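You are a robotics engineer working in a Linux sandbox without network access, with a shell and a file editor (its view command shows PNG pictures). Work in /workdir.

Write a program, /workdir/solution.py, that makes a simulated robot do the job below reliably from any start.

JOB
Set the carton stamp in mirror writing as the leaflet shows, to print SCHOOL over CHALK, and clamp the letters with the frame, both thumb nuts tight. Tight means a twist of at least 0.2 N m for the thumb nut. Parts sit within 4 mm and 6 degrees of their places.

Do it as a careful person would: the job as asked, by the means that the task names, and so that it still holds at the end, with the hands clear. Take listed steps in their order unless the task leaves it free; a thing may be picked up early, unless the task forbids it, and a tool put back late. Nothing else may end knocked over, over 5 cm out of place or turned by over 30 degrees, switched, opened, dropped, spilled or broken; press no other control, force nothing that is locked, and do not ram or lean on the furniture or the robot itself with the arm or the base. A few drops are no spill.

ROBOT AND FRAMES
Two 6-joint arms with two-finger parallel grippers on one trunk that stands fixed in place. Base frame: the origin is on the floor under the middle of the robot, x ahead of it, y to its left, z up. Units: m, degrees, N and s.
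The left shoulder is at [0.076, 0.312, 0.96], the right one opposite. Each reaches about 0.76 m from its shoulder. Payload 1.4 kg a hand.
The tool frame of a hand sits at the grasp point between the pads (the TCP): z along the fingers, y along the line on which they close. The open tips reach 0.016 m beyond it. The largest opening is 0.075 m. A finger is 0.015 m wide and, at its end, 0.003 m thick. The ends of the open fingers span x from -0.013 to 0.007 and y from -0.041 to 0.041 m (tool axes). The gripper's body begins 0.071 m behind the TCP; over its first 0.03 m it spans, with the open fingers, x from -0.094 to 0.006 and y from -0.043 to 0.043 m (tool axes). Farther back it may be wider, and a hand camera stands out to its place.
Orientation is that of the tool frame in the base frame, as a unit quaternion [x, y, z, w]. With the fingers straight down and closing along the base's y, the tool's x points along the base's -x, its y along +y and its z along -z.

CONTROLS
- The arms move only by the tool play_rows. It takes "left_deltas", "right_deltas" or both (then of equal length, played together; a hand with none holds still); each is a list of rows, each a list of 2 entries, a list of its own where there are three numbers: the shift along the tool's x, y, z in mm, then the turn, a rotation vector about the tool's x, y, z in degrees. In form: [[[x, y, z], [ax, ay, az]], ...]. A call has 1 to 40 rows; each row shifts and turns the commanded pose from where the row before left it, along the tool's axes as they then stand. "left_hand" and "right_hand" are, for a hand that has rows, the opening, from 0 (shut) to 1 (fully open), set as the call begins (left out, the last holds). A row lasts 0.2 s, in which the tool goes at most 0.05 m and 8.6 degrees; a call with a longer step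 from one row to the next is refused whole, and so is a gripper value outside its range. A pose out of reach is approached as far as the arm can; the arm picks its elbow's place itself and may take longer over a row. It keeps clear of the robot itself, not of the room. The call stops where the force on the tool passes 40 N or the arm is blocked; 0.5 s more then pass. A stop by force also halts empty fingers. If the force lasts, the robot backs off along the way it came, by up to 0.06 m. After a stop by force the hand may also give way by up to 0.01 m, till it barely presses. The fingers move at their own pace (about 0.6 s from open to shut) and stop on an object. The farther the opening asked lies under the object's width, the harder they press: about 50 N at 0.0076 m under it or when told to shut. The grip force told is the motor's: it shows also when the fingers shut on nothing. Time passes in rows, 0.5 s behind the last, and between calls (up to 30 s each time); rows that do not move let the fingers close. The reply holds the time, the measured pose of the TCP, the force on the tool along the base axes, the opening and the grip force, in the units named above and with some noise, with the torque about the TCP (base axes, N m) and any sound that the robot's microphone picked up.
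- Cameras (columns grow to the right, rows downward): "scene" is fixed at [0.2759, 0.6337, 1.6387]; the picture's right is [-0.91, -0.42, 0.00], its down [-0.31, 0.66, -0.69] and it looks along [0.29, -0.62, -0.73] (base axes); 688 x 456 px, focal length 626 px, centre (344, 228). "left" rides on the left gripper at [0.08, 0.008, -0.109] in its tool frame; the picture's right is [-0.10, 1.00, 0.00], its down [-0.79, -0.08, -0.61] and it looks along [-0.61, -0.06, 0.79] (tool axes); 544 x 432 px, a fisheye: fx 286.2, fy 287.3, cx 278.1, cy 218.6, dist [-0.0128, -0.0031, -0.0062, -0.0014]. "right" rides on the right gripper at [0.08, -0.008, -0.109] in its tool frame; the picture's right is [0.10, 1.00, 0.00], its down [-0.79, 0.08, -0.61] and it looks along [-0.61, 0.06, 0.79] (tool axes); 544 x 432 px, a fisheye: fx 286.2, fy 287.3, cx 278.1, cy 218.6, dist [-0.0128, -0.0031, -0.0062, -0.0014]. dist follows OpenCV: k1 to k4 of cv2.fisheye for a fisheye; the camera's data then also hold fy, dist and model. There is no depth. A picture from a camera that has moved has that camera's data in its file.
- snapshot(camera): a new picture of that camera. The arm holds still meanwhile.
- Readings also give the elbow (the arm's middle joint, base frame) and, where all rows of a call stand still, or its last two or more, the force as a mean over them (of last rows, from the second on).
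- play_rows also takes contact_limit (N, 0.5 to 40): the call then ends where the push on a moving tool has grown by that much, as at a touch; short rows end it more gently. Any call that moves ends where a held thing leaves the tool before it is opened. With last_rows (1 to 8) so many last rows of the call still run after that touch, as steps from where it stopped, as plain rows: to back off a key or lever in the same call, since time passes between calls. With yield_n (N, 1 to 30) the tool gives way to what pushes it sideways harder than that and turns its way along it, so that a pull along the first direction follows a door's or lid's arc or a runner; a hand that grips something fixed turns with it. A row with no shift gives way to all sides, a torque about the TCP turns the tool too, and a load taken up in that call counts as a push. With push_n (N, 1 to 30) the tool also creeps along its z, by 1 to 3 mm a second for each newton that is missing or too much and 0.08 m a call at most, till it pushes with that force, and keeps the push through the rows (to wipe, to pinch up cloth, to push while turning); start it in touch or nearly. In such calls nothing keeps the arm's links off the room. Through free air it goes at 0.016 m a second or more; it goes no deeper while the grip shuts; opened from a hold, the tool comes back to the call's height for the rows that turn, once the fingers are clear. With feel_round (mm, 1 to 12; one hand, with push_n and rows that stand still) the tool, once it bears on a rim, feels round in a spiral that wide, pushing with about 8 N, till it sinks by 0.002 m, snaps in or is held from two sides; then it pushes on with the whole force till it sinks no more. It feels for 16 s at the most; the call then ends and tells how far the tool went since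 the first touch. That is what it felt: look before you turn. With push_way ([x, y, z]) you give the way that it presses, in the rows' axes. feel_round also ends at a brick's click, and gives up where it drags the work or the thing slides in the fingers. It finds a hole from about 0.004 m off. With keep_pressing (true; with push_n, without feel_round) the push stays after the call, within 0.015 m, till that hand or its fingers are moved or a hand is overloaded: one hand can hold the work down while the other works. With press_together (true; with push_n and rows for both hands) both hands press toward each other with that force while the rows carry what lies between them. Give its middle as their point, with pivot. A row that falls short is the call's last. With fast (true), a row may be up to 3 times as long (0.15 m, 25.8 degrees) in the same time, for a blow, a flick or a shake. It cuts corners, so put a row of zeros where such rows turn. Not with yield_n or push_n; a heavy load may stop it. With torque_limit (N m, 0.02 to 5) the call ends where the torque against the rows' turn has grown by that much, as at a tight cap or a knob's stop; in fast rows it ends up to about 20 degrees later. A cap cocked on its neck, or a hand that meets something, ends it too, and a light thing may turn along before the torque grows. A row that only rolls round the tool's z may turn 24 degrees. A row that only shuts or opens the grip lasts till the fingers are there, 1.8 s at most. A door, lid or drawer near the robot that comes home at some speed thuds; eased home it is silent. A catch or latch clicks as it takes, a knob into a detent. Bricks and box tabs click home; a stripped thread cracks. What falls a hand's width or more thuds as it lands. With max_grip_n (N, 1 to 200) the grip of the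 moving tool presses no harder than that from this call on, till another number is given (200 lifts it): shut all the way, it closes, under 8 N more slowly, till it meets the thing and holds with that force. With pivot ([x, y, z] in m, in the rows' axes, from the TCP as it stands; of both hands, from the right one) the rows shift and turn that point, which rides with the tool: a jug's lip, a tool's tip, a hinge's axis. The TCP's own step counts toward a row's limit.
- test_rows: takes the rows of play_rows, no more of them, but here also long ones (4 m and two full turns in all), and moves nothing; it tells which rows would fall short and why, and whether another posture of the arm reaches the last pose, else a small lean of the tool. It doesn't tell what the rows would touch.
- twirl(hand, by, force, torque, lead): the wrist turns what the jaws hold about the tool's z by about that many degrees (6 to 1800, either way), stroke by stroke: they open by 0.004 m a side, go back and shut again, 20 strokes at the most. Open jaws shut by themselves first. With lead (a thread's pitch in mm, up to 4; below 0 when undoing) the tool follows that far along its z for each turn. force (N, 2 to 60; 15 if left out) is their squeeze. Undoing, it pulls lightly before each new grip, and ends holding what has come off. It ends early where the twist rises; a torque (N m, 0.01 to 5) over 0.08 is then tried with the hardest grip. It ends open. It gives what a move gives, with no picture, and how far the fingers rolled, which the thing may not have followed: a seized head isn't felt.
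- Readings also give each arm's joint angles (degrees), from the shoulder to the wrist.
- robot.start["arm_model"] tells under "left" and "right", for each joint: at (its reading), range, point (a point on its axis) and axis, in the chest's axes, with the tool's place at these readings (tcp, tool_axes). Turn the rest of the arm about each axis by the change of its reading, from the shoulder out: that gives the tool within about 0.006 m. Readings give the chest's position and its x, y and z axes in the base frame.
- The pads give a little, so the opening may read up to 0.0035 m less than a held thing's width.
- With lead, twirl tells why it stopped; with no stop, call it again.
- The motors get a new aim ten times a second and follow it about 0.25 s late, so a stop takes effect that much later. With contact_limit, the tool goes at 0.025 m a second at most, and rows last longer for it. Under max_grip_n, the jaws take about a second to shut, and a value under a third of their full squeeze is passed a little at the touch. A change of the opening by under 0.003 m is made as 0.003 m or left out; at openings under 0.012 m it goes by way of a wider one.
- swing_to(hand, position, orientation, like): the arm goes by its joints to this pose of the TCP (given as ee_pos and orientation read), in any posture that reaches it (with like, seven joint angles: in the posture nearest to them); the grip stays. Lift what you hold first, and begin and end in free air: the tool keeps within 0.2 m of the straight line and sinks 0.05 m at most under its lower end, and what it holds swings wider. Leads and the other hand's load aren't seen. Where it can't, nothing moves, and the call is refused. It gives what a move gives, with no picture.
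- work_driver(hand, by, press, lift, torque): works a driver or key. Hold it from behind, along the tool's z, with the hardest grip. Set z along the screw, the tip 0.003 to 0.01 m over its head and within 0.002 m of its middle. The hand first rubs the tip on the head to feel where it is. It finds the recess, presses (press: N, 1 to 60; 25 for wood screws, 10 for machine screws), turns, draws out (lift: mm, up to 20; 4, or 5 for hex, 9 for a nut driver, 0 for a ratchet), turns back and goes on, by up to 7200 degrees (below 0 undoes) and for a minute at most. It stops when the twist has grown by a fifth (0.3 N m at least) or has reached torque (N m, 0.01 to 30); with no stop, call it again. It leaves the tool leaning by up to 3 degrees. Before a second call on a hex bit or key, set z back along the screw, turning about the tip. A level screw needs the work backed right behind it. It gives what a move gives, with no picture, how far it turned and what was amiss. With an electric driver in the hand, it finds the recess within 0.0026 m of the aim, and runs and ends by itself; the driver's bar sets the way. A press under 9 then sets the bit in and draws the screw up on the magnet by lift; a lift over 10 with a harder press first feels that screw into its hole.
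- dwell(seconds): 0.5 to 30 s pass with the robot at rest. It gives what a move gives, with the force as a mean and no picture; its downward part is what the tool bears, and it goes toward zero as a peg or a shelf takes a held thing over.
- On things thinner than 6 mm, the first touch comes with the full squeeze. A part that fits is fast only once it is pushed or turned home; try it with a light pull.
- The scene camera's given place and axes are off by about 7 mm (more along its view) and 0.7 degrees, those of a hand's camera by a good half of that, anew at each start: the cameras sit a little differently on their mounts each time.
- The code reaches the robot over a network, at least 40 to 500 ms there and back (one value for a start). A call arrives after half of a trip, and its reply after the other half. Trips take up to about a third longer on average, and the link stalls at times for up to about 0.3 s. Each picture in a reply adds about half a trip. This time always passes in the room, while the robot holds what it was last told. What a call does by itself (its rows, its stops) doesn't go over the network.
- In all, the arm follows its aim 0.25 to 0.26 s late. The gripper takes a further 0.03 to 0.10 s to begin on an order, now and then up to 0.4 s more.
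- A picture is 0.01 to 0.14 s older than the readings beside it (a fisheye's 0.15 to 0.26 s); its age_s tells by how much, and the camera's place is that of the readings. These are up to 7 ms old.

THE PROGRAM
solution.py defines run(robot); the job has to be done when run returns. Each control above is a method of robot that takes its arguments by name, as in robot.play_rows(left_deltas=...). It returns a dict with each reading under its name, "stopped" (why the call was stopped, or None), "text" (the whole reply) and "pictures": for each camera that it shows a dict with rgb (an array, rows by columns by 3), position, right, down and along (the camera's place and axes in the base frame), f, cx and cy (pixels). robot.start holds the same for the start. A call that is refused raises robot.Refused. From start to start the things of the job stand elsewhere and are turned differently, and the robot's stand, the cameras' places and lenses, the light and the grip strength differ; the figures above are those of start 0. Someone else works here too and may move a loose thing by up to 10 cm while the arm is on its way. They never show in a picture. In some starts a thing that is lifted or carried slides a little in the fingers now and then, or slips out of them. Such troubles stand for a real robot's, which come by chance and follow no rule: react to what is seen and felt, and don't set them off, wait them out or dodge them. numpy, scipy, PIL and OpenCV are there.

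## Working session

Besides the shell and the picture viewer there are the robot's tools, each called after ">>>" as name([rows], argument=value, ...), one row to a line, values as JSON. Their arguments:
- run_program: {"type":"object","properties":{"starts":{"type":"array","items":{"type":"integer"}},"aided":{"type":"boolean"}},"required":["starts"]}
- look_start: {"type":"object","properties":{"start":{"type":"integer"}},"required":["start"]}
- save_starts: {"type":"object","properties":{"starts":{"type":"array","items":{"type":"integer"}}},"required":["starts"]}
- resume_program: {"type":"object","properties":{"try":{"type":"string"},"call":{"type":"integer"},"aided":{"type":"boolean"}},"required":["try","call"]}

Start 0 reads:
time_s: 0.0
left_ee_pos: [0.2561, 0.4724, 0.9915]
left_orientation: [0.0, 1.0, 0.005, 0.0]
left_force: [0.2, 0.3, 0.3]
left_moment: [0.03, -0.04, -0.03]
left_grip_width: 0.0751
left_gripper_force: 0.1
left_joint angles: [-35.5, 4.8, 0.0, 97.0, 77.9, 90.5, -35.4]
left_elbow: [0.0939, 0.3241, 1.2231]
right_ee_pos: [0.2693, -0.4532, 1.0292]
right_orientation: [0.001, 1.0, -0.007, 0.001]
right_force: [-0.8, -0.2, 1.1]
right_moment: [0.02, -0.01, 0.01]
right_grip_width: 0.0751
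right_gripper_force: 0.1
right_joint angles: [-30.8, 5.7, 0.0, 87.4, 86.4, 90.7, -30.7]
right_elbow: [0.1, -0.324, 1.2229]
chest position: [-0.0, 0.0001, 0.96]
chest axes: [[1.0, 0.0, 0.0], [0.0, 1.0, 0.0], [0.0, 0.0, 1.0]]
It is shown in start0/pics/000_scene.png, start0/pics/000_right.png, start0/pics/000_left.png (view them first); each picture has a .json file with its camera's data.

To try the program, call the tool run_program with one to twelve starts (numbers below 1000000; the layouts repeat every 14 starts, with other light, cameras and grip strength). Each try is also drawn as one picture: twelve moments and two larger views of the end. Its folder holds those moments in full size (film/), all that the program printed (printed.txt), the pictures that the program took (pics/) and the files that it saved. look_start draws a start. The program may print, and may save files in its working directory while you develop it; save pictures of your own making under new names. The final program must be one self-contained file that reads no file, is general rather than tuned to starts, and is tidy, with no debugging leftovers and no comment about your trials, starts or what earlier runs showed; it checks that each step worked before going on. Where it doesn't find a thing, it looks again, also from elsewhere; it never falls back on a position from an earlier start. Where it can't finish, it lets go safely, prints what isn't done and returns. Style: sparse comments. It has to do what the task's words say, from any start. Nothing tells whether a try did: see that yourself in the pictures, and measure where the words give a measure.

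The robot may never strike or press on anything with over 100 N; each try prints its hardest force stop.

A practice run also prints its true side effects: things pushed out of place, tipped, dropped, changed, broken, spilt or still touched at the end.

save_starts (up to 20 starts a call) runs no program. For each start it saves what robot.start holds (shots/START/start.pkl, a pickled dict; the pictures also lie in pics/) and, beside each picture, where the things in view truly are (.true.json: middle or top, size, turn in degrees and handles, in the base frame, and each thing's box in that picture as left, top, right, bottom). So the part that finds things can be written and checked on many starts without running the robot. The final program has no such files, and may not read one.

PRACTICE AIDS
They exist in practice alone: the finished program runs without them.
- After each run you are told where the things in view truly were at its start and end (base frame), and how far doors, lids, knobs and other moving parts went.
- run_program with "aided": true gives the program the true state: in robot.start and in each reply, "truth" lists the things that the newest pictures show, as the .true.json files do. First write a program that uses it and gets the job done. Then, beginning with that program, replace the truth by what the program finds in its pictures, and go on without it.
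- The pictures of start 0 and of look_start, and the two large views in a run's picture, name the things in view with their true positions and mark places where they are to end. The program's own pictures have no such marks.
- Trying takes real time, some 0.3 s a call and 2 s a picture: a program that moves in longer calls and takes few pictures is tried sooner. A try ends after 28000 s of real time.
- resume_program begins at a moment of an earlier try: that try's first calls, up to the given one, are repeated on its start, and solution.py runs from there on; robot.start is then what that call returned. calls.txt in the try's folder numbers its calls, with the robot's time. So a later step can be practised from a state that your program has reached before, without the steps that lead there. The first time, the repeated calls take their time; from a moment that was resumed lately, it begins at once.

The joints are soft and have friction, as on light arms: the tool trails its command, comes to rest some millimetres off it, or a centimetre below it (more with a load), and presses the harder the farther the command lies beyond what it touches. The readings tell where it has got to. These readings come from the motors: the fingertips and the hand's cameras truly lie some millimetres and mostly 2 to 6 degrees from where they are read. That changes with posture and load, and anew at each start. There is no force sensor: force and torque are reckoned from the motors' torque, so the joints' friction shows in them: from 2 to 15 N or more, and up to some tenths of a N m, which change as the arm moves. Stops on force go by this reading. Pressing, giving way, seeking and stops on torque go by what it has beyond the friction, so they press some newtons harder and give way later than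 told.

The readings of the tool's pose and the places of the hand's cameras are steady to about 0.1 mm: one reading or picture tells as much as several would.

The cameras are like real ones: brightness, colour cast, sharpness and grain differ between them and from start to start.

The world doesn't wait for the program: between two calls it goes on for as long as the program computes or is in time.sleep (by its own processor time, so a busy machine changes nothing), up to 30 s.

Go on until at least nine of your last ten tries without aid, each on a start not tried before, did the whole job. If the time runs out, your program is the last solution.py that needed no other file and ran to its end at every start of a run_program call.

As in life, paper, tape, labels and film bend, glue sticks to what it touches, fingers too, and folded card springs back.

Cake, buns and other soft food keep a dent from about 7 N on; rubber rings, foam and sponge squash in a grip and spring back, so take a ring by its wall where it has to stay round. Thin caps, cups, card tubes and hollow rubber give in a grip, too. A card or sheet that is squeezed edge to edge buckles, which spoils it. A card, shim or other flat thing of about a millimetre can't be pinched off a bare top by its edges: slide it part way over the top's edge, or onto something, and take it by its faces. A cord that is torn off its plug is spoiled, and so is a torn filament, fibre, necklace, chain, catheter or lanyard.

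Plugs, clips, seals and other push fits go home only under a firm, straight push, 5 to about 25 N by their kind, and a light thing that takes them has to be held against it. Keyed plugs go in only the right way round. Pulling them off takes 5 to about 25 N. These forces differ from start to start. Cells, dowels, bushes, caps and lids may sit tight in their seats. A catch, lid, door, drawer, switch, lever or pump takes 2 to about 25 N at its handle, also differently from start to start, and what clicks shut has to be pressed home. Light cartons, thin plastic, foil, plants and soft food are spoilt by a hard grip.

```bash
cd /workdir; ls -laR . | head -50; cat start0/pics/*.json; nproc; free -g; python3 -V
```

```text
.:
total 16
drwxr-xr-x  4 agent agent 4096 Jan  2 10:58 .
drwxr-xr-x 22 root  root  4096 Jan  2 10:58 ..
drwxr-xr-x  2 agent agent 4096 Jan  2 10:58 pics
drwxr-xr-x  3 agent agent 4096 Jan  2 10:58 start0

./pics:
total 8
drwxr-xr-x 2 agent agent 4096 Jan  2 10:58 .
drwxr-xr-x 4 agent agent 4096 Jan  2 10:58 ..

./start0:
total 12
drwxr-xr-x 3 agent agent 4096 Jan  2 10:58 .
drwxr-xr-x 4 agent agent 4096 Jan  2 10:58 ..
drwxr-xr-x 2 agent agent 4096 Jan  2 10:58 pics

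./start0/pics:
total 1240
drwxr-xr-x 2 agent agent   4096 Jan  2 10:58 .
drwxr-xr-x 3 agent agent   4096 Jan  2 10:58 ..
-rw-r--r-- 1 agent agent    275 Jan  1  1970 000_left.json
-rw-r--r-- 1 agent agent 357867 Jan  1  1970 000_left.png
-rw-r--r-- 1 agent agent    278 Jan  1  1970 000_right.json
-rw-r--r-- 1 agent agent 366076 Jan  1  1970 000_right.png
-rw-r--r-- 1 agent agent    197 Jan  1  1970 000_scene.json
-rw-r--r-- 1 agent agent 516691 Jan  1  1970 000_scene.png
{"position": [0.1755, 0.4788, 1.1006], "right": [0.0963, 0.9953, 0.0094], "down": [0.787, -0.082, 0.6116], "along": [0.6095, -0.0515, -0.7911], "f": 286.2, "cx": 278.1, "cy": 218.6, "fy": 287.3, "dist": [-0.0128, -0.0031, -0.0062, -0.0014], "model": "fisheye", "age_s": 0.18}{"position": [0.1898, -0.4592, 1.1393], "right": [-0.0968, 0.9952, -0.0153], "down": [0.786, 0.0859, 0.6122], "along": [0.6106, 0.0472, -0.7905], "f": 286.2, "cx": 278.1, "cy": 218.6, "fy": 287.3, "dist": [-0.0128, -0.0031, -0.0062, -0.0014], "model": "fisheye", "age_s": 0.231}{"position": [0.2759, 0.6337, 1.6387], "right": [-0.906, -0.4232, 0.0], "down": [-0.3079, 0.6591, -0.6861], "along": [0.2904, -0.6217, -0.7275], "f": 626.4, "cx": 344.0, "cy": 228.0, "age_s": 0.05}2
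               total        used        free      shared  buff/cache   available
Mem:               3           0           3           0           0           3
Swap:              0           0           0
Python 3.13.15
```

View /workdir/start0/pics/000_scene.png

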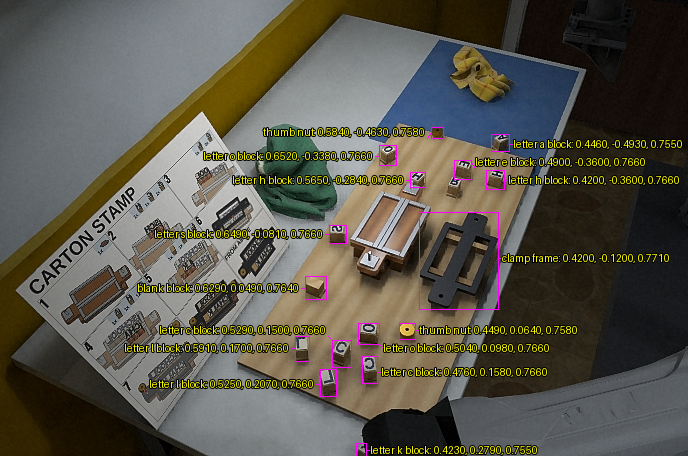

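View /workdir/start0/pics/000_right.png

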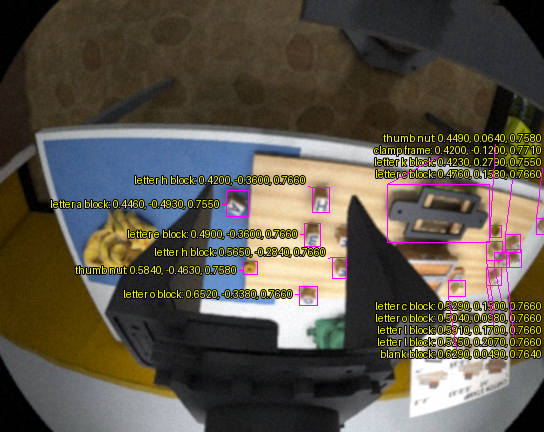

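View /workdir/start0/pics/000_left.png

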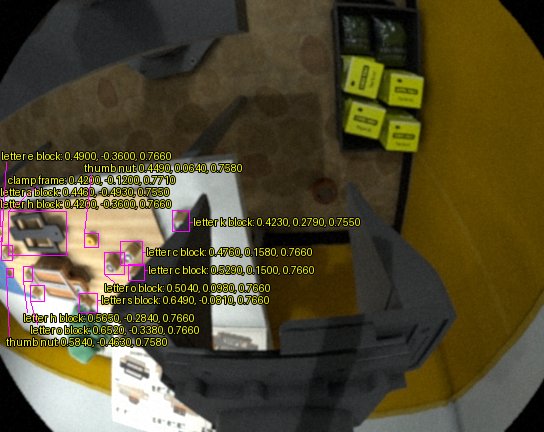

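>>> save_starts(starts=[0,1,2,3,4,5,6,7,8,9,10,11,12,13])

```text
shots/0: start.pkl, pics/000_scene.true.json, pics/000_right.true.json, pics/000_left.true.json
shots/1: start.pkl, pics/000_scene.true.json, pics/000_right.true.json, pics/000_left.true.json
shots/2: start.pkl, pics/000_scene.true.json, pics/000_right.true.json, pics/000_left.true.json
shots/3: start.pkl, pics/000_scene.true.json, pics/000_right.true.json, pics/000_left.true.json
shots/4: start.pkl, pics/000_scene.true.json, pics/000_right.true.json, pics/000_left.true.json
shots/5: start.pkl, pics/000_scene.true.json, pics/000_right.true.json, pics/000_left.true.json
shots/6: start.pkl, pics/000_scene.true.json, pics/000_right.true.json, pics/000_left.true.json
shots/7: start.pkl, pics/000_scene.true.json, pics/000_right.true.json, pics/000_left.true.json
shots/8: start.pkl, pics/000_scene.true.json, pics/000_right.true.json, pics/000_left.true.json
shots/9: start.pkl, pics/000_scene.true.json, pics/000_right.true.json, pics/000_left.true.json
shots/10: start.pkl, pics/000_scene.true.json, pics/000_right.true.json, pics/000_left.true.json
shots/11: start.pkl, pics/000_scene.true.json, pics/000_right.true.json, pics/000_left.true.json
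shots/12: start.pkl, pics/000_scene.true.json, pics/000_right.true.json, pics/000_left.true.json
shots/13: start.pkl, pics/000_scene.true.json, pics/000_right.true.json, pics/000_left.true.json
```

>>> look_start(start=1)

```text
time_s: 0.0
left_ee_pos: [0.2417, 0.4856, 0.9919]
left_orientation: [-0.002, 1.0, 0.006, -0.001]
left_force: [0.8, -0.5, -0.7]
left_moment: [-0.02, 0.01, 0.03]
left_grip_width: 0.075
left_gripper_force: 0.1
left_joint angles: [-39.2, 4.1, 0.0, 97.7, 77.9, 90.6, -39.0]
left_elbow: [0.0899, 0.324, 1.223]
right_ee_pos: [0.2807, -0.4368, 0.9918]
right_orientation: [0.002, 1.0, -0.005, 0.001]
right_force: [0.4, -0.2, 0.3]
right_moment: [-0.03, -0.04, 0.0]
right_grip_width: 0.075
right_gripper_force: 0.1
right_joint angles: [-27.1, 5.3, 0.0, 96.4, 78.0, 90.5, -26.8]
right_elbow: [0.1, -0.3198, 1.2232]
chest position: [0.0001, 0.0001, 0.96]
chest axes: [[1.0, 0.0, 0.0], [0.0, 1.0, 0.0], [0.0, 0.0, 1.0]]
pictures: runs/002_start1/pics/000_scene.png, runs/002_start1/pics/000_right.png, runs/002_start1/pics/000_left.png
```

```bash
cd /workdir; ls shots/0/pics; cat shots/0/pics/000_scene.true.json; echo; python3 -c "
import pickle
d=pickle.load(open('shots/0/start.pkl','rb'))
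for k,v in d.items():
    if k!='pictures': print(k,':',v)
for k,v in d['pictures'].items(): print(k,{a:(b if a!='rgb' else b.shape) for a,b in v.items()})
"; pip list 2>/dev/null; which gcc g++ cc; fc-list | head
```

```text
000_left.json
000_left.png
000_left.true.json
000_right.json
000_right.png
000_right.true.json
000_scene.json
000_scene.png
000_scene.true.json
{"time_s": 0.0, "things": [{"name": "letter s block", "centre": [0.649, -0.081, 0.766], "size": [0.02, 0.032, 0.031], "yaw": -67.0, "tilt": 0, "foot_top_z": [0.751, 0.782], "box": [329, 225, 346, 243]}, {"name": "letter c block", "centre": [0.529, 0.15, 0.766], "size": [0.02, 0.032, 0.031], "yaw": 1.0, "tilt": 0, "foot_top_z": [0.751, 0.782], "box": [332, 340, 351, 367]}, {"name": "letter h block", "centre": [0.565, -0.284, 0.766], "size": [0.02, 0.032, 0.031], "yaw": -12.0, "tilt": 0, "foot_top_z": [0.751, 0.782], "box": [410, 172, 425, 187]}, {"name": "letter o block", "centre": [0.504, 0.098, 0.766], "size": [0.02, 0.032, 0.031], "yaw": -75.0, "tilt": 0, "foot_top_z": [0.751, 0.782], "box": [358, 323, 379, 344]}, {"name": "letter o block", "centre": [0.652, -0.338, 0.766], "size": [0.02, 0.032, 0.031], "yaw": -26.0, "tilt": 0, "foot_top_z": [0.751, 0.782], "box": [379, 145, 396, 165]}, {"name": "letter l block", "centre": [0.591, 0.17, 0.766], "size": [0.02, 0.032, 0.031], "yaw": 32.0, "tilt": 0, "foot_top_z": [0.751, 0.782], "box": [295, 336, 309, 361]}, {"name": "letter c block", "centre": [0.476, 0.158, 0.766], "size": [0.02, 0.032, 0.031], "yaw": -147.0, "tilt": 0, "foot_top_z": [0.751, 0.782], "box": [362, 356, 377, 383]}, {"name": "letter h block", "centre": [0.42, -0.36, 0.766], "size": [0.02, 0.032, 0.031], "yaw": -90.0, "tilt": 0, "foot_top_z": [0.751, 0.782], "box": [486, 170, 504, 189]}, {"name":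 "letter a block", "centre": [0.446, -0.493, 0.755], "size": [0.02, 0.032, 0.031], "yaw": -32.0, "tilt": 0, "foot_top_z": [0.74, 0.771], "box": [491, 134, 509, 151]}, {"name": "letter l block", "centre": [0.525, 0.207, 0.766], "size": [0.02, 0.032, 0.031], "yaw": -141.0, "tilt": 0, "foot_top_z": [0.751, 0.782], "box": [320, 369, 336, 396]}, {"name": "letter k block", "centre": [0.423, 0.279, 0.755], "size": [0.02, 0.032, 0.031], "yaw": -98.0, "tilt": 0, "foot_top_z": [0.74, 0.771], "box": [356, 443, 366, 456]}, {"name": "blank block", "centre": [0.629, 0.049, 0.764], "size": [0.02, 0.032, 0.026], "yaw": -92.0, "tilt": 0, "foot_top_z": [0.751, 0.777], "box": [305, 276, 326, 299]}, {"name": "clamp frame", "centre": [0.42, -0.12, 0.771], "size": [0.236, 0.104, 0.008], "yaw": -90.0, "tilt": 0, "foot_top_z": [0.767, 0.775], "box": [419, 212, 498, 309]}, {"name": "thumb nut", "centre": [0.449, 0.064, 0.758], "size": [0.026, 0.026, 0.015], "yaw": -157.0, "tilt": 0, "foot_top_z": [0.751, 0.766], "box": [399, 323, 415, 339]}, {"name": "thumb nut", "centre": [0.584, -0.463, 0.758], "size": [0.026, 0.026, 0.015], "yaw": 155.0, "tilt": 0, "foot_top_z": [0.751, 0.766], "box": [431, 127, 443, 138]}, {"name": "letter e block", "centre": [0.49, -0.36, 0.766], "size": [0.02, 0.032, 0.031], "yaw": -90.0, "tilt": 0, "foot_top_z": [0.751, 0.782], "box": [454, 160, 471, 179]}]}
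stopped : None
text : time_s: 0.0
left_ee_pos: [0.2561, 0.4724, 0.9915]
left_orientation: [0.0, 1.0, 0.005, 0.0]
left_force: [0.2, 0.3, 0.3]
left_moment: [0.03, -0.04, -0.03]
left_grip_width: 0.0751
left_gripper_force: 0.1
left_joint angles: [-35.5, 4.8, 0.0, 97.0, 77.9, 90.5, -35.4]
left_elbow: [0.0939, 0.3241, 1.2231]
right_ee_pos: [0.2693, -0.4532, 1.0292]
right_orientation: [0.001, 1.0, -0.007, 0.001]
right_force: [-0.8, -0.2, 1.1]
right_moment: [0.02, -0.01, 0.01]
right_grip_width: 0.0751
right_gripper_force: 0.1
right_joint angles: [-30.8, 5.7, 0.0, 87.4, 86.4, 90.7, -30.7]
right_elbow: [0.1, -0.324, 1.2229]
chest position: [-0.0, 0.0001, 0.96]
chest axes: [[1.0, 0.0, 0.0], [0.0, 1.0, 0.0], [0.0, 0.0, 1.0]]
time_s : 0.0
left_ee_pos : [0.2561, 0.4724, 0.9915]
left_orientation : [0.0, 1.0, 0.005, 0.0]
left_force : [0.2, 0.3, 0.3]
left_moment : [0.03, -0.04, -0.03]
left_grip_width : 0.0751
left_gripper_force : 0.1
left_joint angles : [-35.5, 4.8, 0.0, 97.0, 77.9, 90.5, -35.4]
left_elbow : [0.0939, 0.3241, 1.2231]
right_ee_pos : [0.2693, -0.4532, 1.0292]
right_orientation : [0.001, 1.0, -0.007, 0.001]
right_force : [-0.8, -0.2, 1.1]
right_moment : [0.02, -0.01, 0.01]
right_grip_width : 0.0751
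right_gripper_force : 0.1
right_joint angles : [-30.8, 5.7, 0.0, 87.4, 86.4, 90.7, -30.7]
right_elbow : [0.1, -0.324, 1.2229]
chest position : [-0.0, 0.0001, 0.96]
chest axes : [[1.0, 0.0, 0.0], [0.0, 1.0, 0.0], [0.0, 0.0, 1.0]]
arm_model : {'left': {'at': [-35.45, 4.78, 0.0, 96.98, 77.9, 90.45, -35.41], 'range': [[-148.0, 173.0], [-88.0, 118.0], [0.0, 0.0], [2.0, 175.0], [-88.0, 88.0], [2.0, 178.0], [-118.0, 118.0]], 'point': [[0.06, 0.3, -0.0409], [0.0763, 0.3116, 0.0], [0.0763, 0.3116, 0.0], [0.0942, 0.3243, 0.2631], [0.2996, 0.4706, 0.2719], [0.3321, 0.4937, 0.1982], [0.2999, 0.4712, 0.1626]], 'axis': [[0.0, 0.0, -1.0], [-0.58, 0.8146, 0.0], [0.0, 0.0, 0.0], [-0.58, 0.8146, 0.0], [-0.58, 0.8146, 0.0], [0.8146, 0.58, 0.006], [-0.0004, -0.0099, 1.0]], 'slides': [False, False, False, False, False, False, False], 'tcp': [0.256, 0.4724, 0.0316], 'tool_axes': [[-1.0, -0.0008, -0.0004], [-0.0008, 1.0, 0.0099], [0.0004, 0.0099, -1.0]]}, 'right': {'at': [-30.8, 5.69, 0.0, 87.37, 86.41, 90.65, -30.72], 'range': [[-148.0, 173.0], [-88.0, 118.0], [0.0, 0.0], [2.0, 175.0], [-88.0, 88.0], [2.0, 178.0], [-118.0, 118.0]], 'point': [[0.06, -0.3, -0.0409], [0.0772, -0.3102, 0.0], [0.0772, -0.3102, 0.0], [0.0997, -0.3236, 0.2627], [0.3126, -0.4505, 0.3095], [0.3471, -0.4711, 0.2359], [0.3132, -0.4514, 0.2002]], 'axis': [[0.0, 0.0, 1.0], [0.512, 0.859, 0.0], [0.0, 0.0, 0.0], [0.512, 0.859, 0.0], [0.512, 0.859, 0.0], [-0.859, 0.512, -0.0092], [0.002, -0.0145, -0.9999]], 'slides': [False, False, False, False, False, False, False], 'tcp': [0.2695, -0.4532, 0.0692], 'tool_axes': [[-1.0, 0.0014, -0.0021], [0.0014, 0.9999, -0.0145], [0.002, -0.0145, -0.9999]]}}
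scene {'position': array([0.2759, 0.6337, 1.6387]), 'right': array([-0.906 , -0.4232,  0.    ]), 'down': array([-0.3079,  0.6591, -0.6861]), 'along': array([ 0.2904, -0.6217, -0.7275]), 'f': 626.4, 'cx': 344.0, 'cy': 228.0, 'age_s': 0.05, 'rgb': (456, 688, 3)}
right {'position': array([ 0.1898, -0.4592,  1.1393]), 'right': array([-0.0968,  0.9952, -0.0153]), 'down': array([0.786 , 0.0859, 0.6122]), 'along': array([ 0.6106,  0.0472, -0.7905]), 'f': 286.2, 'cx': 278.1, 'cy': 218.6, 'fy': 287.3, 'dist': array([-0.0128, -0.0031, -0.0062, -0.0014]), 'model': 'fisheye', 'age_s': 0.231, 'rgb': (432, 544, 3)}
left {'position': array([0.1755, 0.4788, 1.1006]), 'right': array([0.0963, 0.9953, 0.0094]), 'down': array([ 0.787 , -0.082 ,  0.6116]), 'along': array([ 0.6095, -0.0515, -0.7911]), 'f': 286.2, 'cx': 278.1, 'cy': 218.6, 'fy': 287.3, 'dist': array([-0.0128, -0.0031, -0.0062, -0.0014]), 'model': 'fisheye', 'age_s': 0.18, 'rgb': (432, 544, 3)}which: no gcc in (/usr/local/sbin:/usr/local/bin:/usr/sbin:/usr/bin:/sbin:/bin)
which: no g++ in (/usr/local/sbin:/usr/local/bin:/usr/sbin:/usr/bin:/sbin:/bin)
which: no cc in (/usr/local/sbin:/usr/local/bin:/usr/sbin:/usr/bin:/sbin:/bin)
bash: fc-list: command not found
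```

View /workdir/runs/002_start1/pics/000_scene.png

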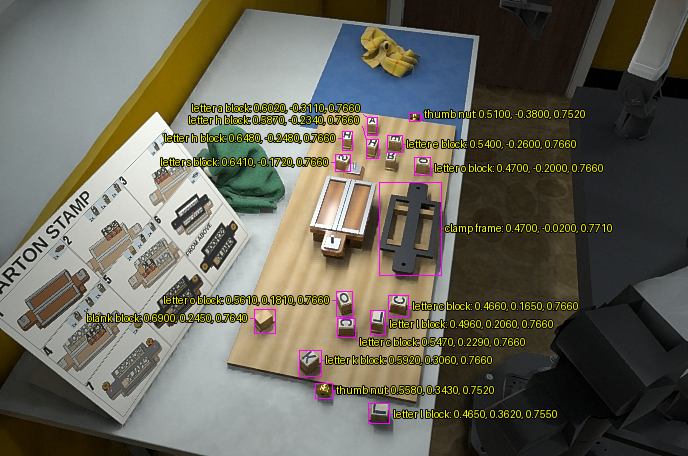

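```bash
cd /workdir; mkdir -p tmp; cat > tmp/m.py <<'E'
import pickle, numpy as np, cv2, json
ims=[]
for s in range(14):
    d=pickle.load(open(f'shots/{s}/start.pkl','rb'))
    im=d['pictures']['scene']['rgb'][:,:,::-1].copy()
    cv2.putText(im,str(s),(10,30),0,1,(0,255,255),2)
    ims.append(im)
    print(s, d['pictures']['scene']['position'], d['pictures']['scene']['along'], d['pictures']['scene']['f'], d['chest position'], d['chest axes'][0], d['left_ee_pos'], d['right_ee_pos'])
    th={}
    for c in ['scene','left','right']:
        for t in json.load(open(f'shots/{s}/pics/000_{c}.true.json'))['things']:
            th[(t['name'],tuple(t['centre']))]=t
    for t in sorted(th.values(),key=lambda t:t['name']):
        print('   ',t['name'],t['centre'],t['yaw'],t['tilt'],t['size'] if 'block' not in t['name'] else '', {k:v for k,v in t.items() if k not in('name','centre','yaw','tilt','size','box','foot_top_z')})
ims+= [np.zeros_like(ims[0])]*2
for k in range(4):
    a=ims[4*k:4*k+4]
    cv2.imwrite(f'tmp/m{k}.png',np.vstack([np.hstack(a[:2]),np.hstack(a[2:])]))
E
python3 tmp/m.py
```

```text
0 [0.2759 0.6337 1.6387] [ 0.2904 -0.6217 -0.7275] 626.4 [-0.0, 0.0001, 0.96] [1.0, 0.0, 0.0] [0.2561, 0.4724, 0.9915] [0.2693, -0.4532, 1.0292]
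    blank block [0.629, 0.049, 0.764] -92.0 0  {}
    clamp frame [0.42, -0.12, 0.771] -90.0 0 [0.236, 0.104, 0.008] {}
    letter a block [0.446, -0.493, 0.755] -32.0 0  {}
    letter c block [0.529, 0.15, 0.766] 1.0 0  {}
    letter c block [0.476, 0.158, 0.766] -147.0 0  {}
    letter e block [0.49, -0.36, 0.766] -90.0 0  {}
    letter h block [0.565, -0.284, 0.766] -12.0 0  {}
    letter h block [0.42, -0.36, 0.766] -90.0 0  {}
    letter k block [0.423, 0.279, 0.755] -98.0 0  {}
    letter l block [0.591, 0.17, 0.766] 32.0 0  {}
    letter l block [0.525, 0.207, 0.766] -141.0 0  {}
    letter o block [0.504, 0.098, 0.766] -75.0 0  {}
    letter o block [0.652, -0.338, 0.766] -26.0 0  {}
    letter s block [0.649, -0.081, 0.766] -67.0 0  {}
    thumb nut [0.449, 0.064, 0.758] -157.0 0 [0.026, 0.026, 0.015] {}
    thumb nut [0.584, -0.463, 0.758] 155.0 0 [0.026, 0.026, 0.015] {}
1 [0.4477 0.7378 1.6286] [ 0.143  -0.63   -0.7633] 573.8 [0.0001, 0.0001, 0.96] [1.0, 0.0, 0.0] [0.2417, 0.4856, 0.9919] [0.2807, -0.4368, 0.9918]
    blank block [0.69, 0.245, 0.764] -37.0 0  {}
    clamp frame [0.47, -0.02, 0.771] -90.0 0 [0.236, 0.104, 0.008] {}
    letter a block [0.602, -0.311, 0.766] -172.0 0  {}
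    letter c block [0.466, 0.165, 0.766] 87.0 0  {}
    letter c block [0.547, 0.229, 0.766] -79.0 0  {}
    letter e block [0.54, -0.26, 0.766] -90.0 0  {}
    letter h block [0.587, -0.234, 0.766] 174.0 0  {}
    letter h block [0.648, -0.248, 0.766] 3.0 0  {}
    letter k block [0.592, 0.306, 0.766] -35.0 0  {}
    letter l block [0.465, 0.362, 0.755] 97.0 0  {}
    letter l block [0.496, 0.206, 0.766] -178.0 0  {}
    letter o block [0.561, 0.181, 0.766] 32.0 0  {}
    letter o block [0.47, -0.2, 0.766] -90.0 0  {}
    letter s block [0.641, -0.172, 0.766] -100.0 0  {}
    thumb nut [0.558, 0.343, 0.752] 175.0 90 [0.026, 0.026, 0.015] {}
    thumb nut [0.51, -0.38, 0.752] -50.0 52 [0.026, 0.026, 0.015] {}
2 [ 0.2506 -0.6232  1.6562] [ 0.1679  0.5277 -0.8326] 470.3 [-0.0002, -0.0, 0.96] [1.0, 0.0, 0.0] [0.2819, 0.4382, 0.9917] [0.2414, -0.4866, 0.992]
    blank block [0.604, 0.159, 0.764] 135.0 0  {}
    clamp frame [0.42, -0.17, 0.771] -90.0 0 [0.236, 0.104, 0.008] {}
    letter a block [0.527, -0.467, 0.766] 179.0 0  {}
    letter c block [0.442, 0.204, 0.75] 105.0 90  {}
    letter c block [0.417, 0.234, 0.755] 2.0 0  {}
    letter e block [0.49, -0.41, 0.766] -90.0 0  {}
    letter h block [0.434, -0.407, 0.766] 179.0 0  {}
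    letter h block [0.623, -0.382, 0.766] -91.0 0  {}
    letter k block [0.489, 0.175, 0.766] -72.0 0  {}
    letter l block [0.581, 0.068, 0.766] 25.0 0  {}
    letter l block [0.656, 0.04, 0.766] 39.0 0  {}
    letter o block [0.514, 0.065, 0.766] -37.0 0  {}
    letter o block [0.42, -0.35, 0.766] -90.0 0  {}
    letter s block [0.567, -0.39, 0.766] -153.0 0  {}
    thumb nut [0.545, 0.157, 0.758] 100.0 0 [0.026, 0.026, 0.015] {}
    thumb nut [0.474, -0.467, 0.758] 128.0 0 [0.026, 0.026, 0.015] {}
3 [0.439  0.788  1.5936] [ 0.1595 -0.6802 -0.7155] 546.1 [-0.0, 0.0001, 0.96] [1.0, 0.0, 0.0] [0.2263, 0.4947, 1.0258] [0.29, -0.4225, 0.9889]
    blank block [0.483, 0.252, 0.764] 82.0 0  {}
    clamp frame [0.42, -0.02, 0.771] -90.0 0 [0.236, 0.104, 0.008] {}
    letter a block [0.566, -0.362, 0.766] 38.0 0  {}
    letter c block [0.532, 0.303, 0.766] -7.0 0  {}
    letter c block [0.631, 0.225, 0.766] -159.0 0  {}
    letter e block [0.49, -0.26, 0.766] -90.0 0  {}
    letter h block [0.651, -0.189, 0.766] 48.0 0  {}
    letter h block [0.637, -0.261, 0.766] -20.0 0  {}
    letter k block [0.606, 0.313, 0.766] 96.0 0  {}
    letter l block [0.447, 0.201, 0.766] -86.0 0  {}
    letter l block [0.517, 0.37, 0.755] -21.0 0  {}
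    letter o block [0.487, 0.32, 0.766] 27.0 0  {}
    letter o block [0.408, -0.201, 0.766] 9.0 0  {}
    letter s block [0.588, -0.271, 0.766] -8.0 0  {}
    thumb nut [0.473, 0.368, 0.747] 19.0 0 [0.026, 0.026, 0.015] {}
    thumb nut [0.406, -0.353, 0.758] 58.0 0 [0.026, 0.026, 0.015] {}
4 [ 0.3501 -0.785   1.5438] [ 0.156   0.6673 -0.7283] 485.7 [-0.0, -0.0002, 0.96] [1.0, 0.0, 0.0] [0.3114, 0.1172, 0.9935] [0.2467, -0.4827, 0.9917]
    blank block [0.54, 0.203, 0.75] 38.0 90  {}
    clamp frame [0.47, -0.17, 0.771] -90.0 0 [0.236, 0.104, 0.008] {}
    letter a block [0.446, -0.465, 0.766] 98.0 0  {}
    letter c block [0.676, 0.054, 0.766] -28.0 0  {}
    letter c block [0.47, 0.07, 0.766] -90.0 0  {}
    letter e block [0.54, -0.41, 0.766] -90.0 0  {}
    letter h block [0.481, -0.338, 0.766] 87.0 0  {}
    letter h block [0.487, -0.388, 0.766] 103.0 0  {}
    letter k block [0.693, 0.001, 0.766] 49.0 0  {}
    letter l block [0.575, 0.204, 0.755] -174.0 0  {}
    letter l block [0.523, 0.056, 0.766] 2.0 0  {}
    letter o block [0.478, 0.229, 0.755] -59.0 0  {}
    letter o block [0.692, -0.287, 0.766] 15.0 0  {}
    letter s block [0.585, -0.317, 0.766] 97.0 0  {}
    thumb nut [0.656, 0.157, 0.758] -49.0 0 [0.026, 0.026, 0.015] {}
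    thumb nut [0.665, -0.455, 0.758] 148.0 0 [0.026, 0.026, 0.015] {}
5 [-0.277  -0.5802  1.9308] [ 0.5211  0.4228 -0.7414] 626.4 [0.0002, 0.0001, 0.96] [1.0, 0.0, 0.0] [0.3062, 0.2486, 0.9919] [0.2926, -0.4193, 0.99]
    blank block [0.351, 0.237, 0.764] 64.0 0  {}
    clamp frame [0.37, -0.02, 0.771] -90.0 0 [0.236, 0.104, 0.008] {}
    letter a block [0.422, -0.398, 0.755] 25.0 0  {}
    letter c block [0.588, 0.259, 0.766] 97.0 0  {}
    letter c block [0.534, 0.269, 0.766] -177.0 0  {}
    letter e block [0.44, -0.26, 0.766] -90.0 0  {}
    letter h block [0.596, -0.053, 0.766] 115.0 0  {}
    letter h block [0.377, -0.267, 0.766] -38.0 0  {}
    letter k block [0.543, 0.366, 0.75] -130.0 90  {}
    letter l block [0.446, 0.281, 0.766] 71.0 0  {}
    letter l block [0.368, 0.364, 0.75] 69.0 90  {}
    letter o block [0.471, 0.173, 0.766] 60.0 0  {}
    letter o block [0.506, -0.278, 0.766] 155.0 0  {}
    letter s block [0.49, -0.166, 0.766] -111.0 0  {}
    thumb nut [0.537, 0.173, 0.758] 120.0 0 [0.026, 0.026, 0.015] {}
    thumb nut [0.576, -0.333, 0.758] 156.0 0 [0.026, 0.026, 0.015] {}
6 [0.3194 0.5148 1.7272] [ 0.2489 -0.5108 -0.8229] 603.7 [0.0002, -0.0001, 0.9599] [1.0, 0.0, 0.0] [0.2856, 0.4361, 0.9915] [0.2379, -0.4895, 0.9915]
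    blank block [0.644, 0.102, 0.764] 6.0 0  {}
    clamp frame [0.42, -0.17, 0.771] -90.0 0 [0.236, 0.104, 0.008] {}
    letter a block [0.492, -0.514, 0.766] -34.0 0  {}
    letter c block [0.534, 0.207, 0.755] 1.0 0  {}
    letter c block [0.639, -0.008, 0.766] -89.0 0  {}
    letter e block [0.49, -0.41, 0.766] -90.0 0  {}
    letter h block [0.64, -0.339, 0.766] -35.0 0  {}
    letter h block [0.58, -0.409, 0.766] 127.0 0  {}
    letter k block [0.47, 0.136, 0.766] 24.0 0  {}
    letter l block [0.519, 0.157, 0.766] 165.0 0  {}
    letter l block [0.562, 0.137, 0.766] 166.0 0  {}
    letter o block [0.61, 0.054, 0.766] -162.0 0  {}
    letter o block [0.426, -0.416, 0.766] 126.0 0  {}
    letter s block [0.558, -0.319, 0.766] -74.0 0  {}
    thumb nut [0.42, 0.201, 0.747] -78.0 0 [0.026, 0.026, 0.015] {}
    thumb nut [0.569, -0.466, 0.758] 18.0 0 [0.026, 0.026, 0.015] {}
7 [0.2402 0.4826 1.7469] [ 0.3287 -0.4183 -0.8468] 536.4 [-0.0002, 0.0001, 0.9599] [1.0, 0.0, 0.0] [0.2647, 0.4632, 0.9916] [0.2603, -0.4632, 0.9909]
    blank block [0.497, 0.126, 0.764] -177.0 0  {}
    clamp frame [0.47, -0.12, 0.771] -90.0 0 [0.236, 0.104, 0.008] {}
    letter a block [0.432, -0.494, 0.755] -180.0 0  {}
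    letter c block [0.673, 0.152, 0.766] 118.0 0  {}
    letter c block [0.476, 0.228, 0.766] -8.0 0  {}
    letter e block [0.54, -0.36, 0.766] -90.0 0  {}
    letter h block [0.707, -0.29, 0.766] 36.0 0  {}
    letter h block [0.48, -0.371, 0.766] 178.0 0  {}
    letter k block [0.589, 0.263, 0.754] 162.0 99  {}
    letter l block [0.493, 0.063, 0.766] -159.0 0  {}
    letter l block [0.547, 0.125, 0.766] 124.0 0  {}
    letter o block [0.65, 0.097, 0.766] 39.0 0  {}
    letter o block [0.499, -0.318, 0.766] 69.0 0  {}
    letter s block [0.708, -0.237, 0.766] 99.0 0  {}
    thumb nut [0.539, 0.071, 0.758] -160.0 0 [0.026, 0.026, 0.015] {}
    thumb nut [0.489, -0.444, 0.758] 10.0 0 [0.026, 0.026, 0.015] {}
8 [0.1253 0.7325 1.9224] [ 0.2911 -0.5143 -0.8067] 626.4 [-0.0, -0.0, 0.9601] [1.0, 0.0, 0.0] [0.2935, 0.1585, 0.9929] [0.2762, -0.4476, 0.9916]
    blank block [0.424, 0.104, 0.764] 122.0 0  {}
    clamp frame [0.42, -0.07, 0.771] -90.0 0 [0.236, 0.104, 0.008] {}
    letter a block [0.452, -0.441, 0.76] -145.0 19  {}
    letter c block [0.532, 0.21, 0.766] -72.0 0  {}
    letter c block [0.561, 0.101, 0.766] -54.0 0  {}
    letter e block [0.49, -0.31, 0.766] -90.0 0  {}
    letter h block [0.616, -0.238, 0.766] -160.0 0  {}
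    letter h block [0.435, -0.223, 0.766] -175.0 0  {}
    letter k block [0.398, 0.309, 0.75] 119.0 90  {}
    letter l block [0.507, 0.111, 0.766] -107.0 0  {}
    letter l block [0.629, 0.196, 0.766] -70.0 0  {}
    letter o block [0.441, 0.216, 0.766] 73.0 0  {}
    letter o block [0.536, -0.316, 0.766] -169.0 0  {}
    letter s block [0.645, -0.109, 0.766] -98.0 0  {}
    thumb nut [0.495, 0.275, 0.758] 4.0 0 [0.026, 0.026, 0.015] {}
    thumb nut [0.519, -0.403, 0.758] -14.0 0 [0.026, 0.026, 0.015] {}
9 [0.1779 0.5245 1.6888] [ 0.3608 -0.5072 -0.7827] 605.6 [0.0, 0.0001, 0.96] [1.0, 0.0, 0.0] [0.2609, 0.462, 1.0302] [0.2955, -0.1543, 0.9932]
    blank block [0.557, 0.215, 0.764] 88.0 0  {}
    clamp frame [0.42, -0.12, 0.771] -90.0 0 [0.236, 0.104, 0.008] {}
    letter a block [0.488, -0.487, 0.755] 69.0 0  {}
    letter c block [0.56, 0.106, 0.766] 58.0 0  {}
    letter c block [0.54, 0.056, 0.766] -48.0 0  {}
    letter h block [0.434, -0.353, 0.766] -44.0 0  {}
    letter h block [0.595, -0.372, 0.766] -9.0 0  {}
    letter k block [0.618, 0.041, 0.766] 148.0 0  {}
    letter l block [0.625, 0.111, 0.766] 159.0 0  {}
    letter l block [0.442, 0.269, 0.755] 179.0 0  {}
    letter o block [0.489, 0.221, 0.766] 22.0 0  {}
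    letter o block [0.42, -0.3, 0.766] -90.0 0  {}
    letter r block [0.49, -0.3, 0.766] 0.0 0  {}
    letter s block [0.626, -0.296, 0.766] -43.0 0  {}
    thumb nut [0.42, 0.18, 0.758] -90.0 0 [0.026, 0.026, 0.015] {}
    thumb nut [0.388, -0.421, 0.758] 170.0 0 [0.026, 0.026, 0.015] {}
10 [-0.0957  0.669   1.9562] [ 0.4177 -0.4388 -0.7956] 626.4 [0.0, 0.0001, 0.9599] [1.0, 0.0, 0.0] [0.3227, 0.2274, 0.9933] [0.2842, -0.4256, 0.99]
    blank block [0.416, 0.375, 0.753] 71.0 0  {}
    clamp frame [0.37, -0.02, 0.771] -90.0 0 [0.236, 0.104, 0.008] {}
    letter a block [0.43, -0.366, 0.766] -12.0 0  {}
    letter c block [0.54, 0.148, 0.766] -9.0 0  {}
    letter c block [0.585, 0.191, 0.766] -123.0 0  {}
    letter e block [0.44, -0.26, 0.766] -90.0 0  {}
    letter h block [0.598, -0.142, 0.766] -78.0 0  {}
    letter h block [0.594, -0.02, 0.766] -157.0 0  {}
    letter k block [0.461, 0.173, 0.766] 50.0 0  {}
    letter l block [0.451, 0.275, 0.766] -78.0 0  {}
    letter l block [0.376, 0.215, 0.766] 152.0 0  {}
    letter o block [0.477, 0.359, 0.755] -74.0 0  {}
    letter o block [0.565, -0.268, 0.766] 7.0 0  {}
    letter s block [0.513, -0.248, 0.766] 98.0 0  {}
    thumb nut [0.589, 0.277, 0.758] -93.0 0 [0.026, 0.026, 0.015] {}
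    thumb nut [0.526, -0.362, 0.758] 46.0 0 [0.026, 0.026, 0.015] {}
11 [0.4335 0.6983 1.528 ] [ 0.0977 -0.7006 -0.7068] 533.9 [-0.0, -0.0001, 0.9598] [1.0, 0.0, 0.0] [0.2962, 0.1505, 1.0215] [0.2632, -0.4588, 0.9901]
    blank block [0.465, 0.238, 0.764] 165.0 0  {}
    clamp frame [0.42, -0.07, 0.771] -90.0 0 [0.236, 0.104, 0.008] {}
    letter a block [0.338, -0.371, 0.755] -102.0 0  {}
    letter c block [0.414, 0.306, 0.755] -154.0 0  {}
    letter c block [0.569, 0.272, 0.766] -56.0 0  {}
    letter e block [0.49, -0.31, 0.766] -90.0 0  {}
    letter h block [0.637, -0.22, 0.766] -70.0 0  {}
    letter h block [0.428, -0.294, 0.766] -94.0 0  {}
    letter k block [0.621, 0.14, 0.766] 130.0 0  {}
    letter l block [0.503, 0.121, 0.766] -30.0 0  {}
    letter l block [0.453, 0.086, 0.766] -3.0 0  {}
    letter o block [0.625, 0.087, 0.766] 148.0 0  {}
    letter o block [0.447, -0.251, 0.766] 61.0 0  {}
    letter s block [0.649, -0.267, 0.766] 24.0 0  {}
    thumb nut [0.467, 0.302, 0.747] -27.0 0 [0.026, 0.026, 0.015] {}
    thumb nut [0.416, -0.403, 0.758] 44.0 0 [0.026, 0.026, 0.015] {}
12 [ 0.2817 -0.7088  1.5843] [ 0.116   0.6097 -0.7841] 473.3 [0.0001, -0.0001, 0.96] [1.0, 0.0, 0.0] [0.29, 0.1655, 0.9933] [0.2678, -0.4533, 1.0136]
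    blank block [0.515, 0.246, 0.758] -47.0 27  {}
    clamp frame [0.37, -0.12, 0.771] -90.0 0 [0.236, 0.104, 0.008] {}
    letter a block [0.474, -0.444, 0.766] -126.0 0  {}
    letter c block [0.518, 0.181, 0.766] 144.0 0  {}
    letter c block [0.593, 0.163, 0.766] -101.0 0  {}
    letter e block [0.44, -0.36, 0.766] -90.0 0  {}
    letter h block [0.546, -0.366, 0.766] -15.0 0  {}
    letter h block [0.355, -0.342, 0.766] -92.0 0  {}
    letter k block [0.469, 0.132, 0.766] 4.0 0  {}
    letter l block [0.573, 0.108, 0.766] 158.0 0  {}
    letter l block [0.362, 0.22, 0.766] 47.0 0  {}
    letter o block [0.6, 0.044, 0.766] 148.0 0  {}
    letter o block [0.597, -0.322, 0.766] 52.0 0  {}
    letter s block [0.606, -0.066, 0.766] 157.0 0  {}
    thumb nut [0.459, 0.244, 0.747] 124.0 0 [0.026, 0.026, 0.015] {}
    thumb nut [0.287, -0.435, 0.752] -95.0 90 [0.026, 0.026, 0.015] {}
13 [0.0399 0.5882 2.0157] [ 0.2973 -0.4244 -0.8553] 617.8 [0.0, -0.0, 0.96] [1.0, 0.0, 0.0] [0.2851, 0.431, 0.991] [0.2358, -0.4916, 0.9916]
    blank block [0.505, 0.199, 0.758] -168.0 22  {}
    clamp frame [0.42, -0.17, 0.771] -90.0 0 [0.236, 0.104, 0.008] {}
    letter a block [0.586, -0.499, 0.766] -89.0 0  {}
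    letter c block [0.537, 0.141, 0.766] 151.0 0  {}
    letter c block [0.533, 0.095, 0.766] -96.0 0  {}
    letter e block [0.49, -0.41, 0.766] -90.0 0  {}
    letter h block [0.544, -0.427, 0.766] 157.0 0  {}
    letter h block [0.626, -0.367, 0.766] -166.0 0  {}
    letter k block [0.631, 0.002, 0.766] -42.0 0  {}
    letter l block [0.444, 0.23, 0.755] 90.0 0  {}
    letter l block [0.634, 0.062, 0.766] 158.0 0  {}
    letter o block [0.51, 0.042, 0.766] -132.0 0  {}
    letter o block [0.43, -0.319, 0.766] -136.0 0  {}
    letter s block [0.56, -0.35, 0.766] -90.0 0  {}
    thumb nut [0.404, 0.17, 0.758] 133.0 0 [0.026, 0.026, 0.015] {}
    thumb nut [0.515, -0.559, 0.747] 156.0 180 [0.026, 0.026, 0.015] {}
```

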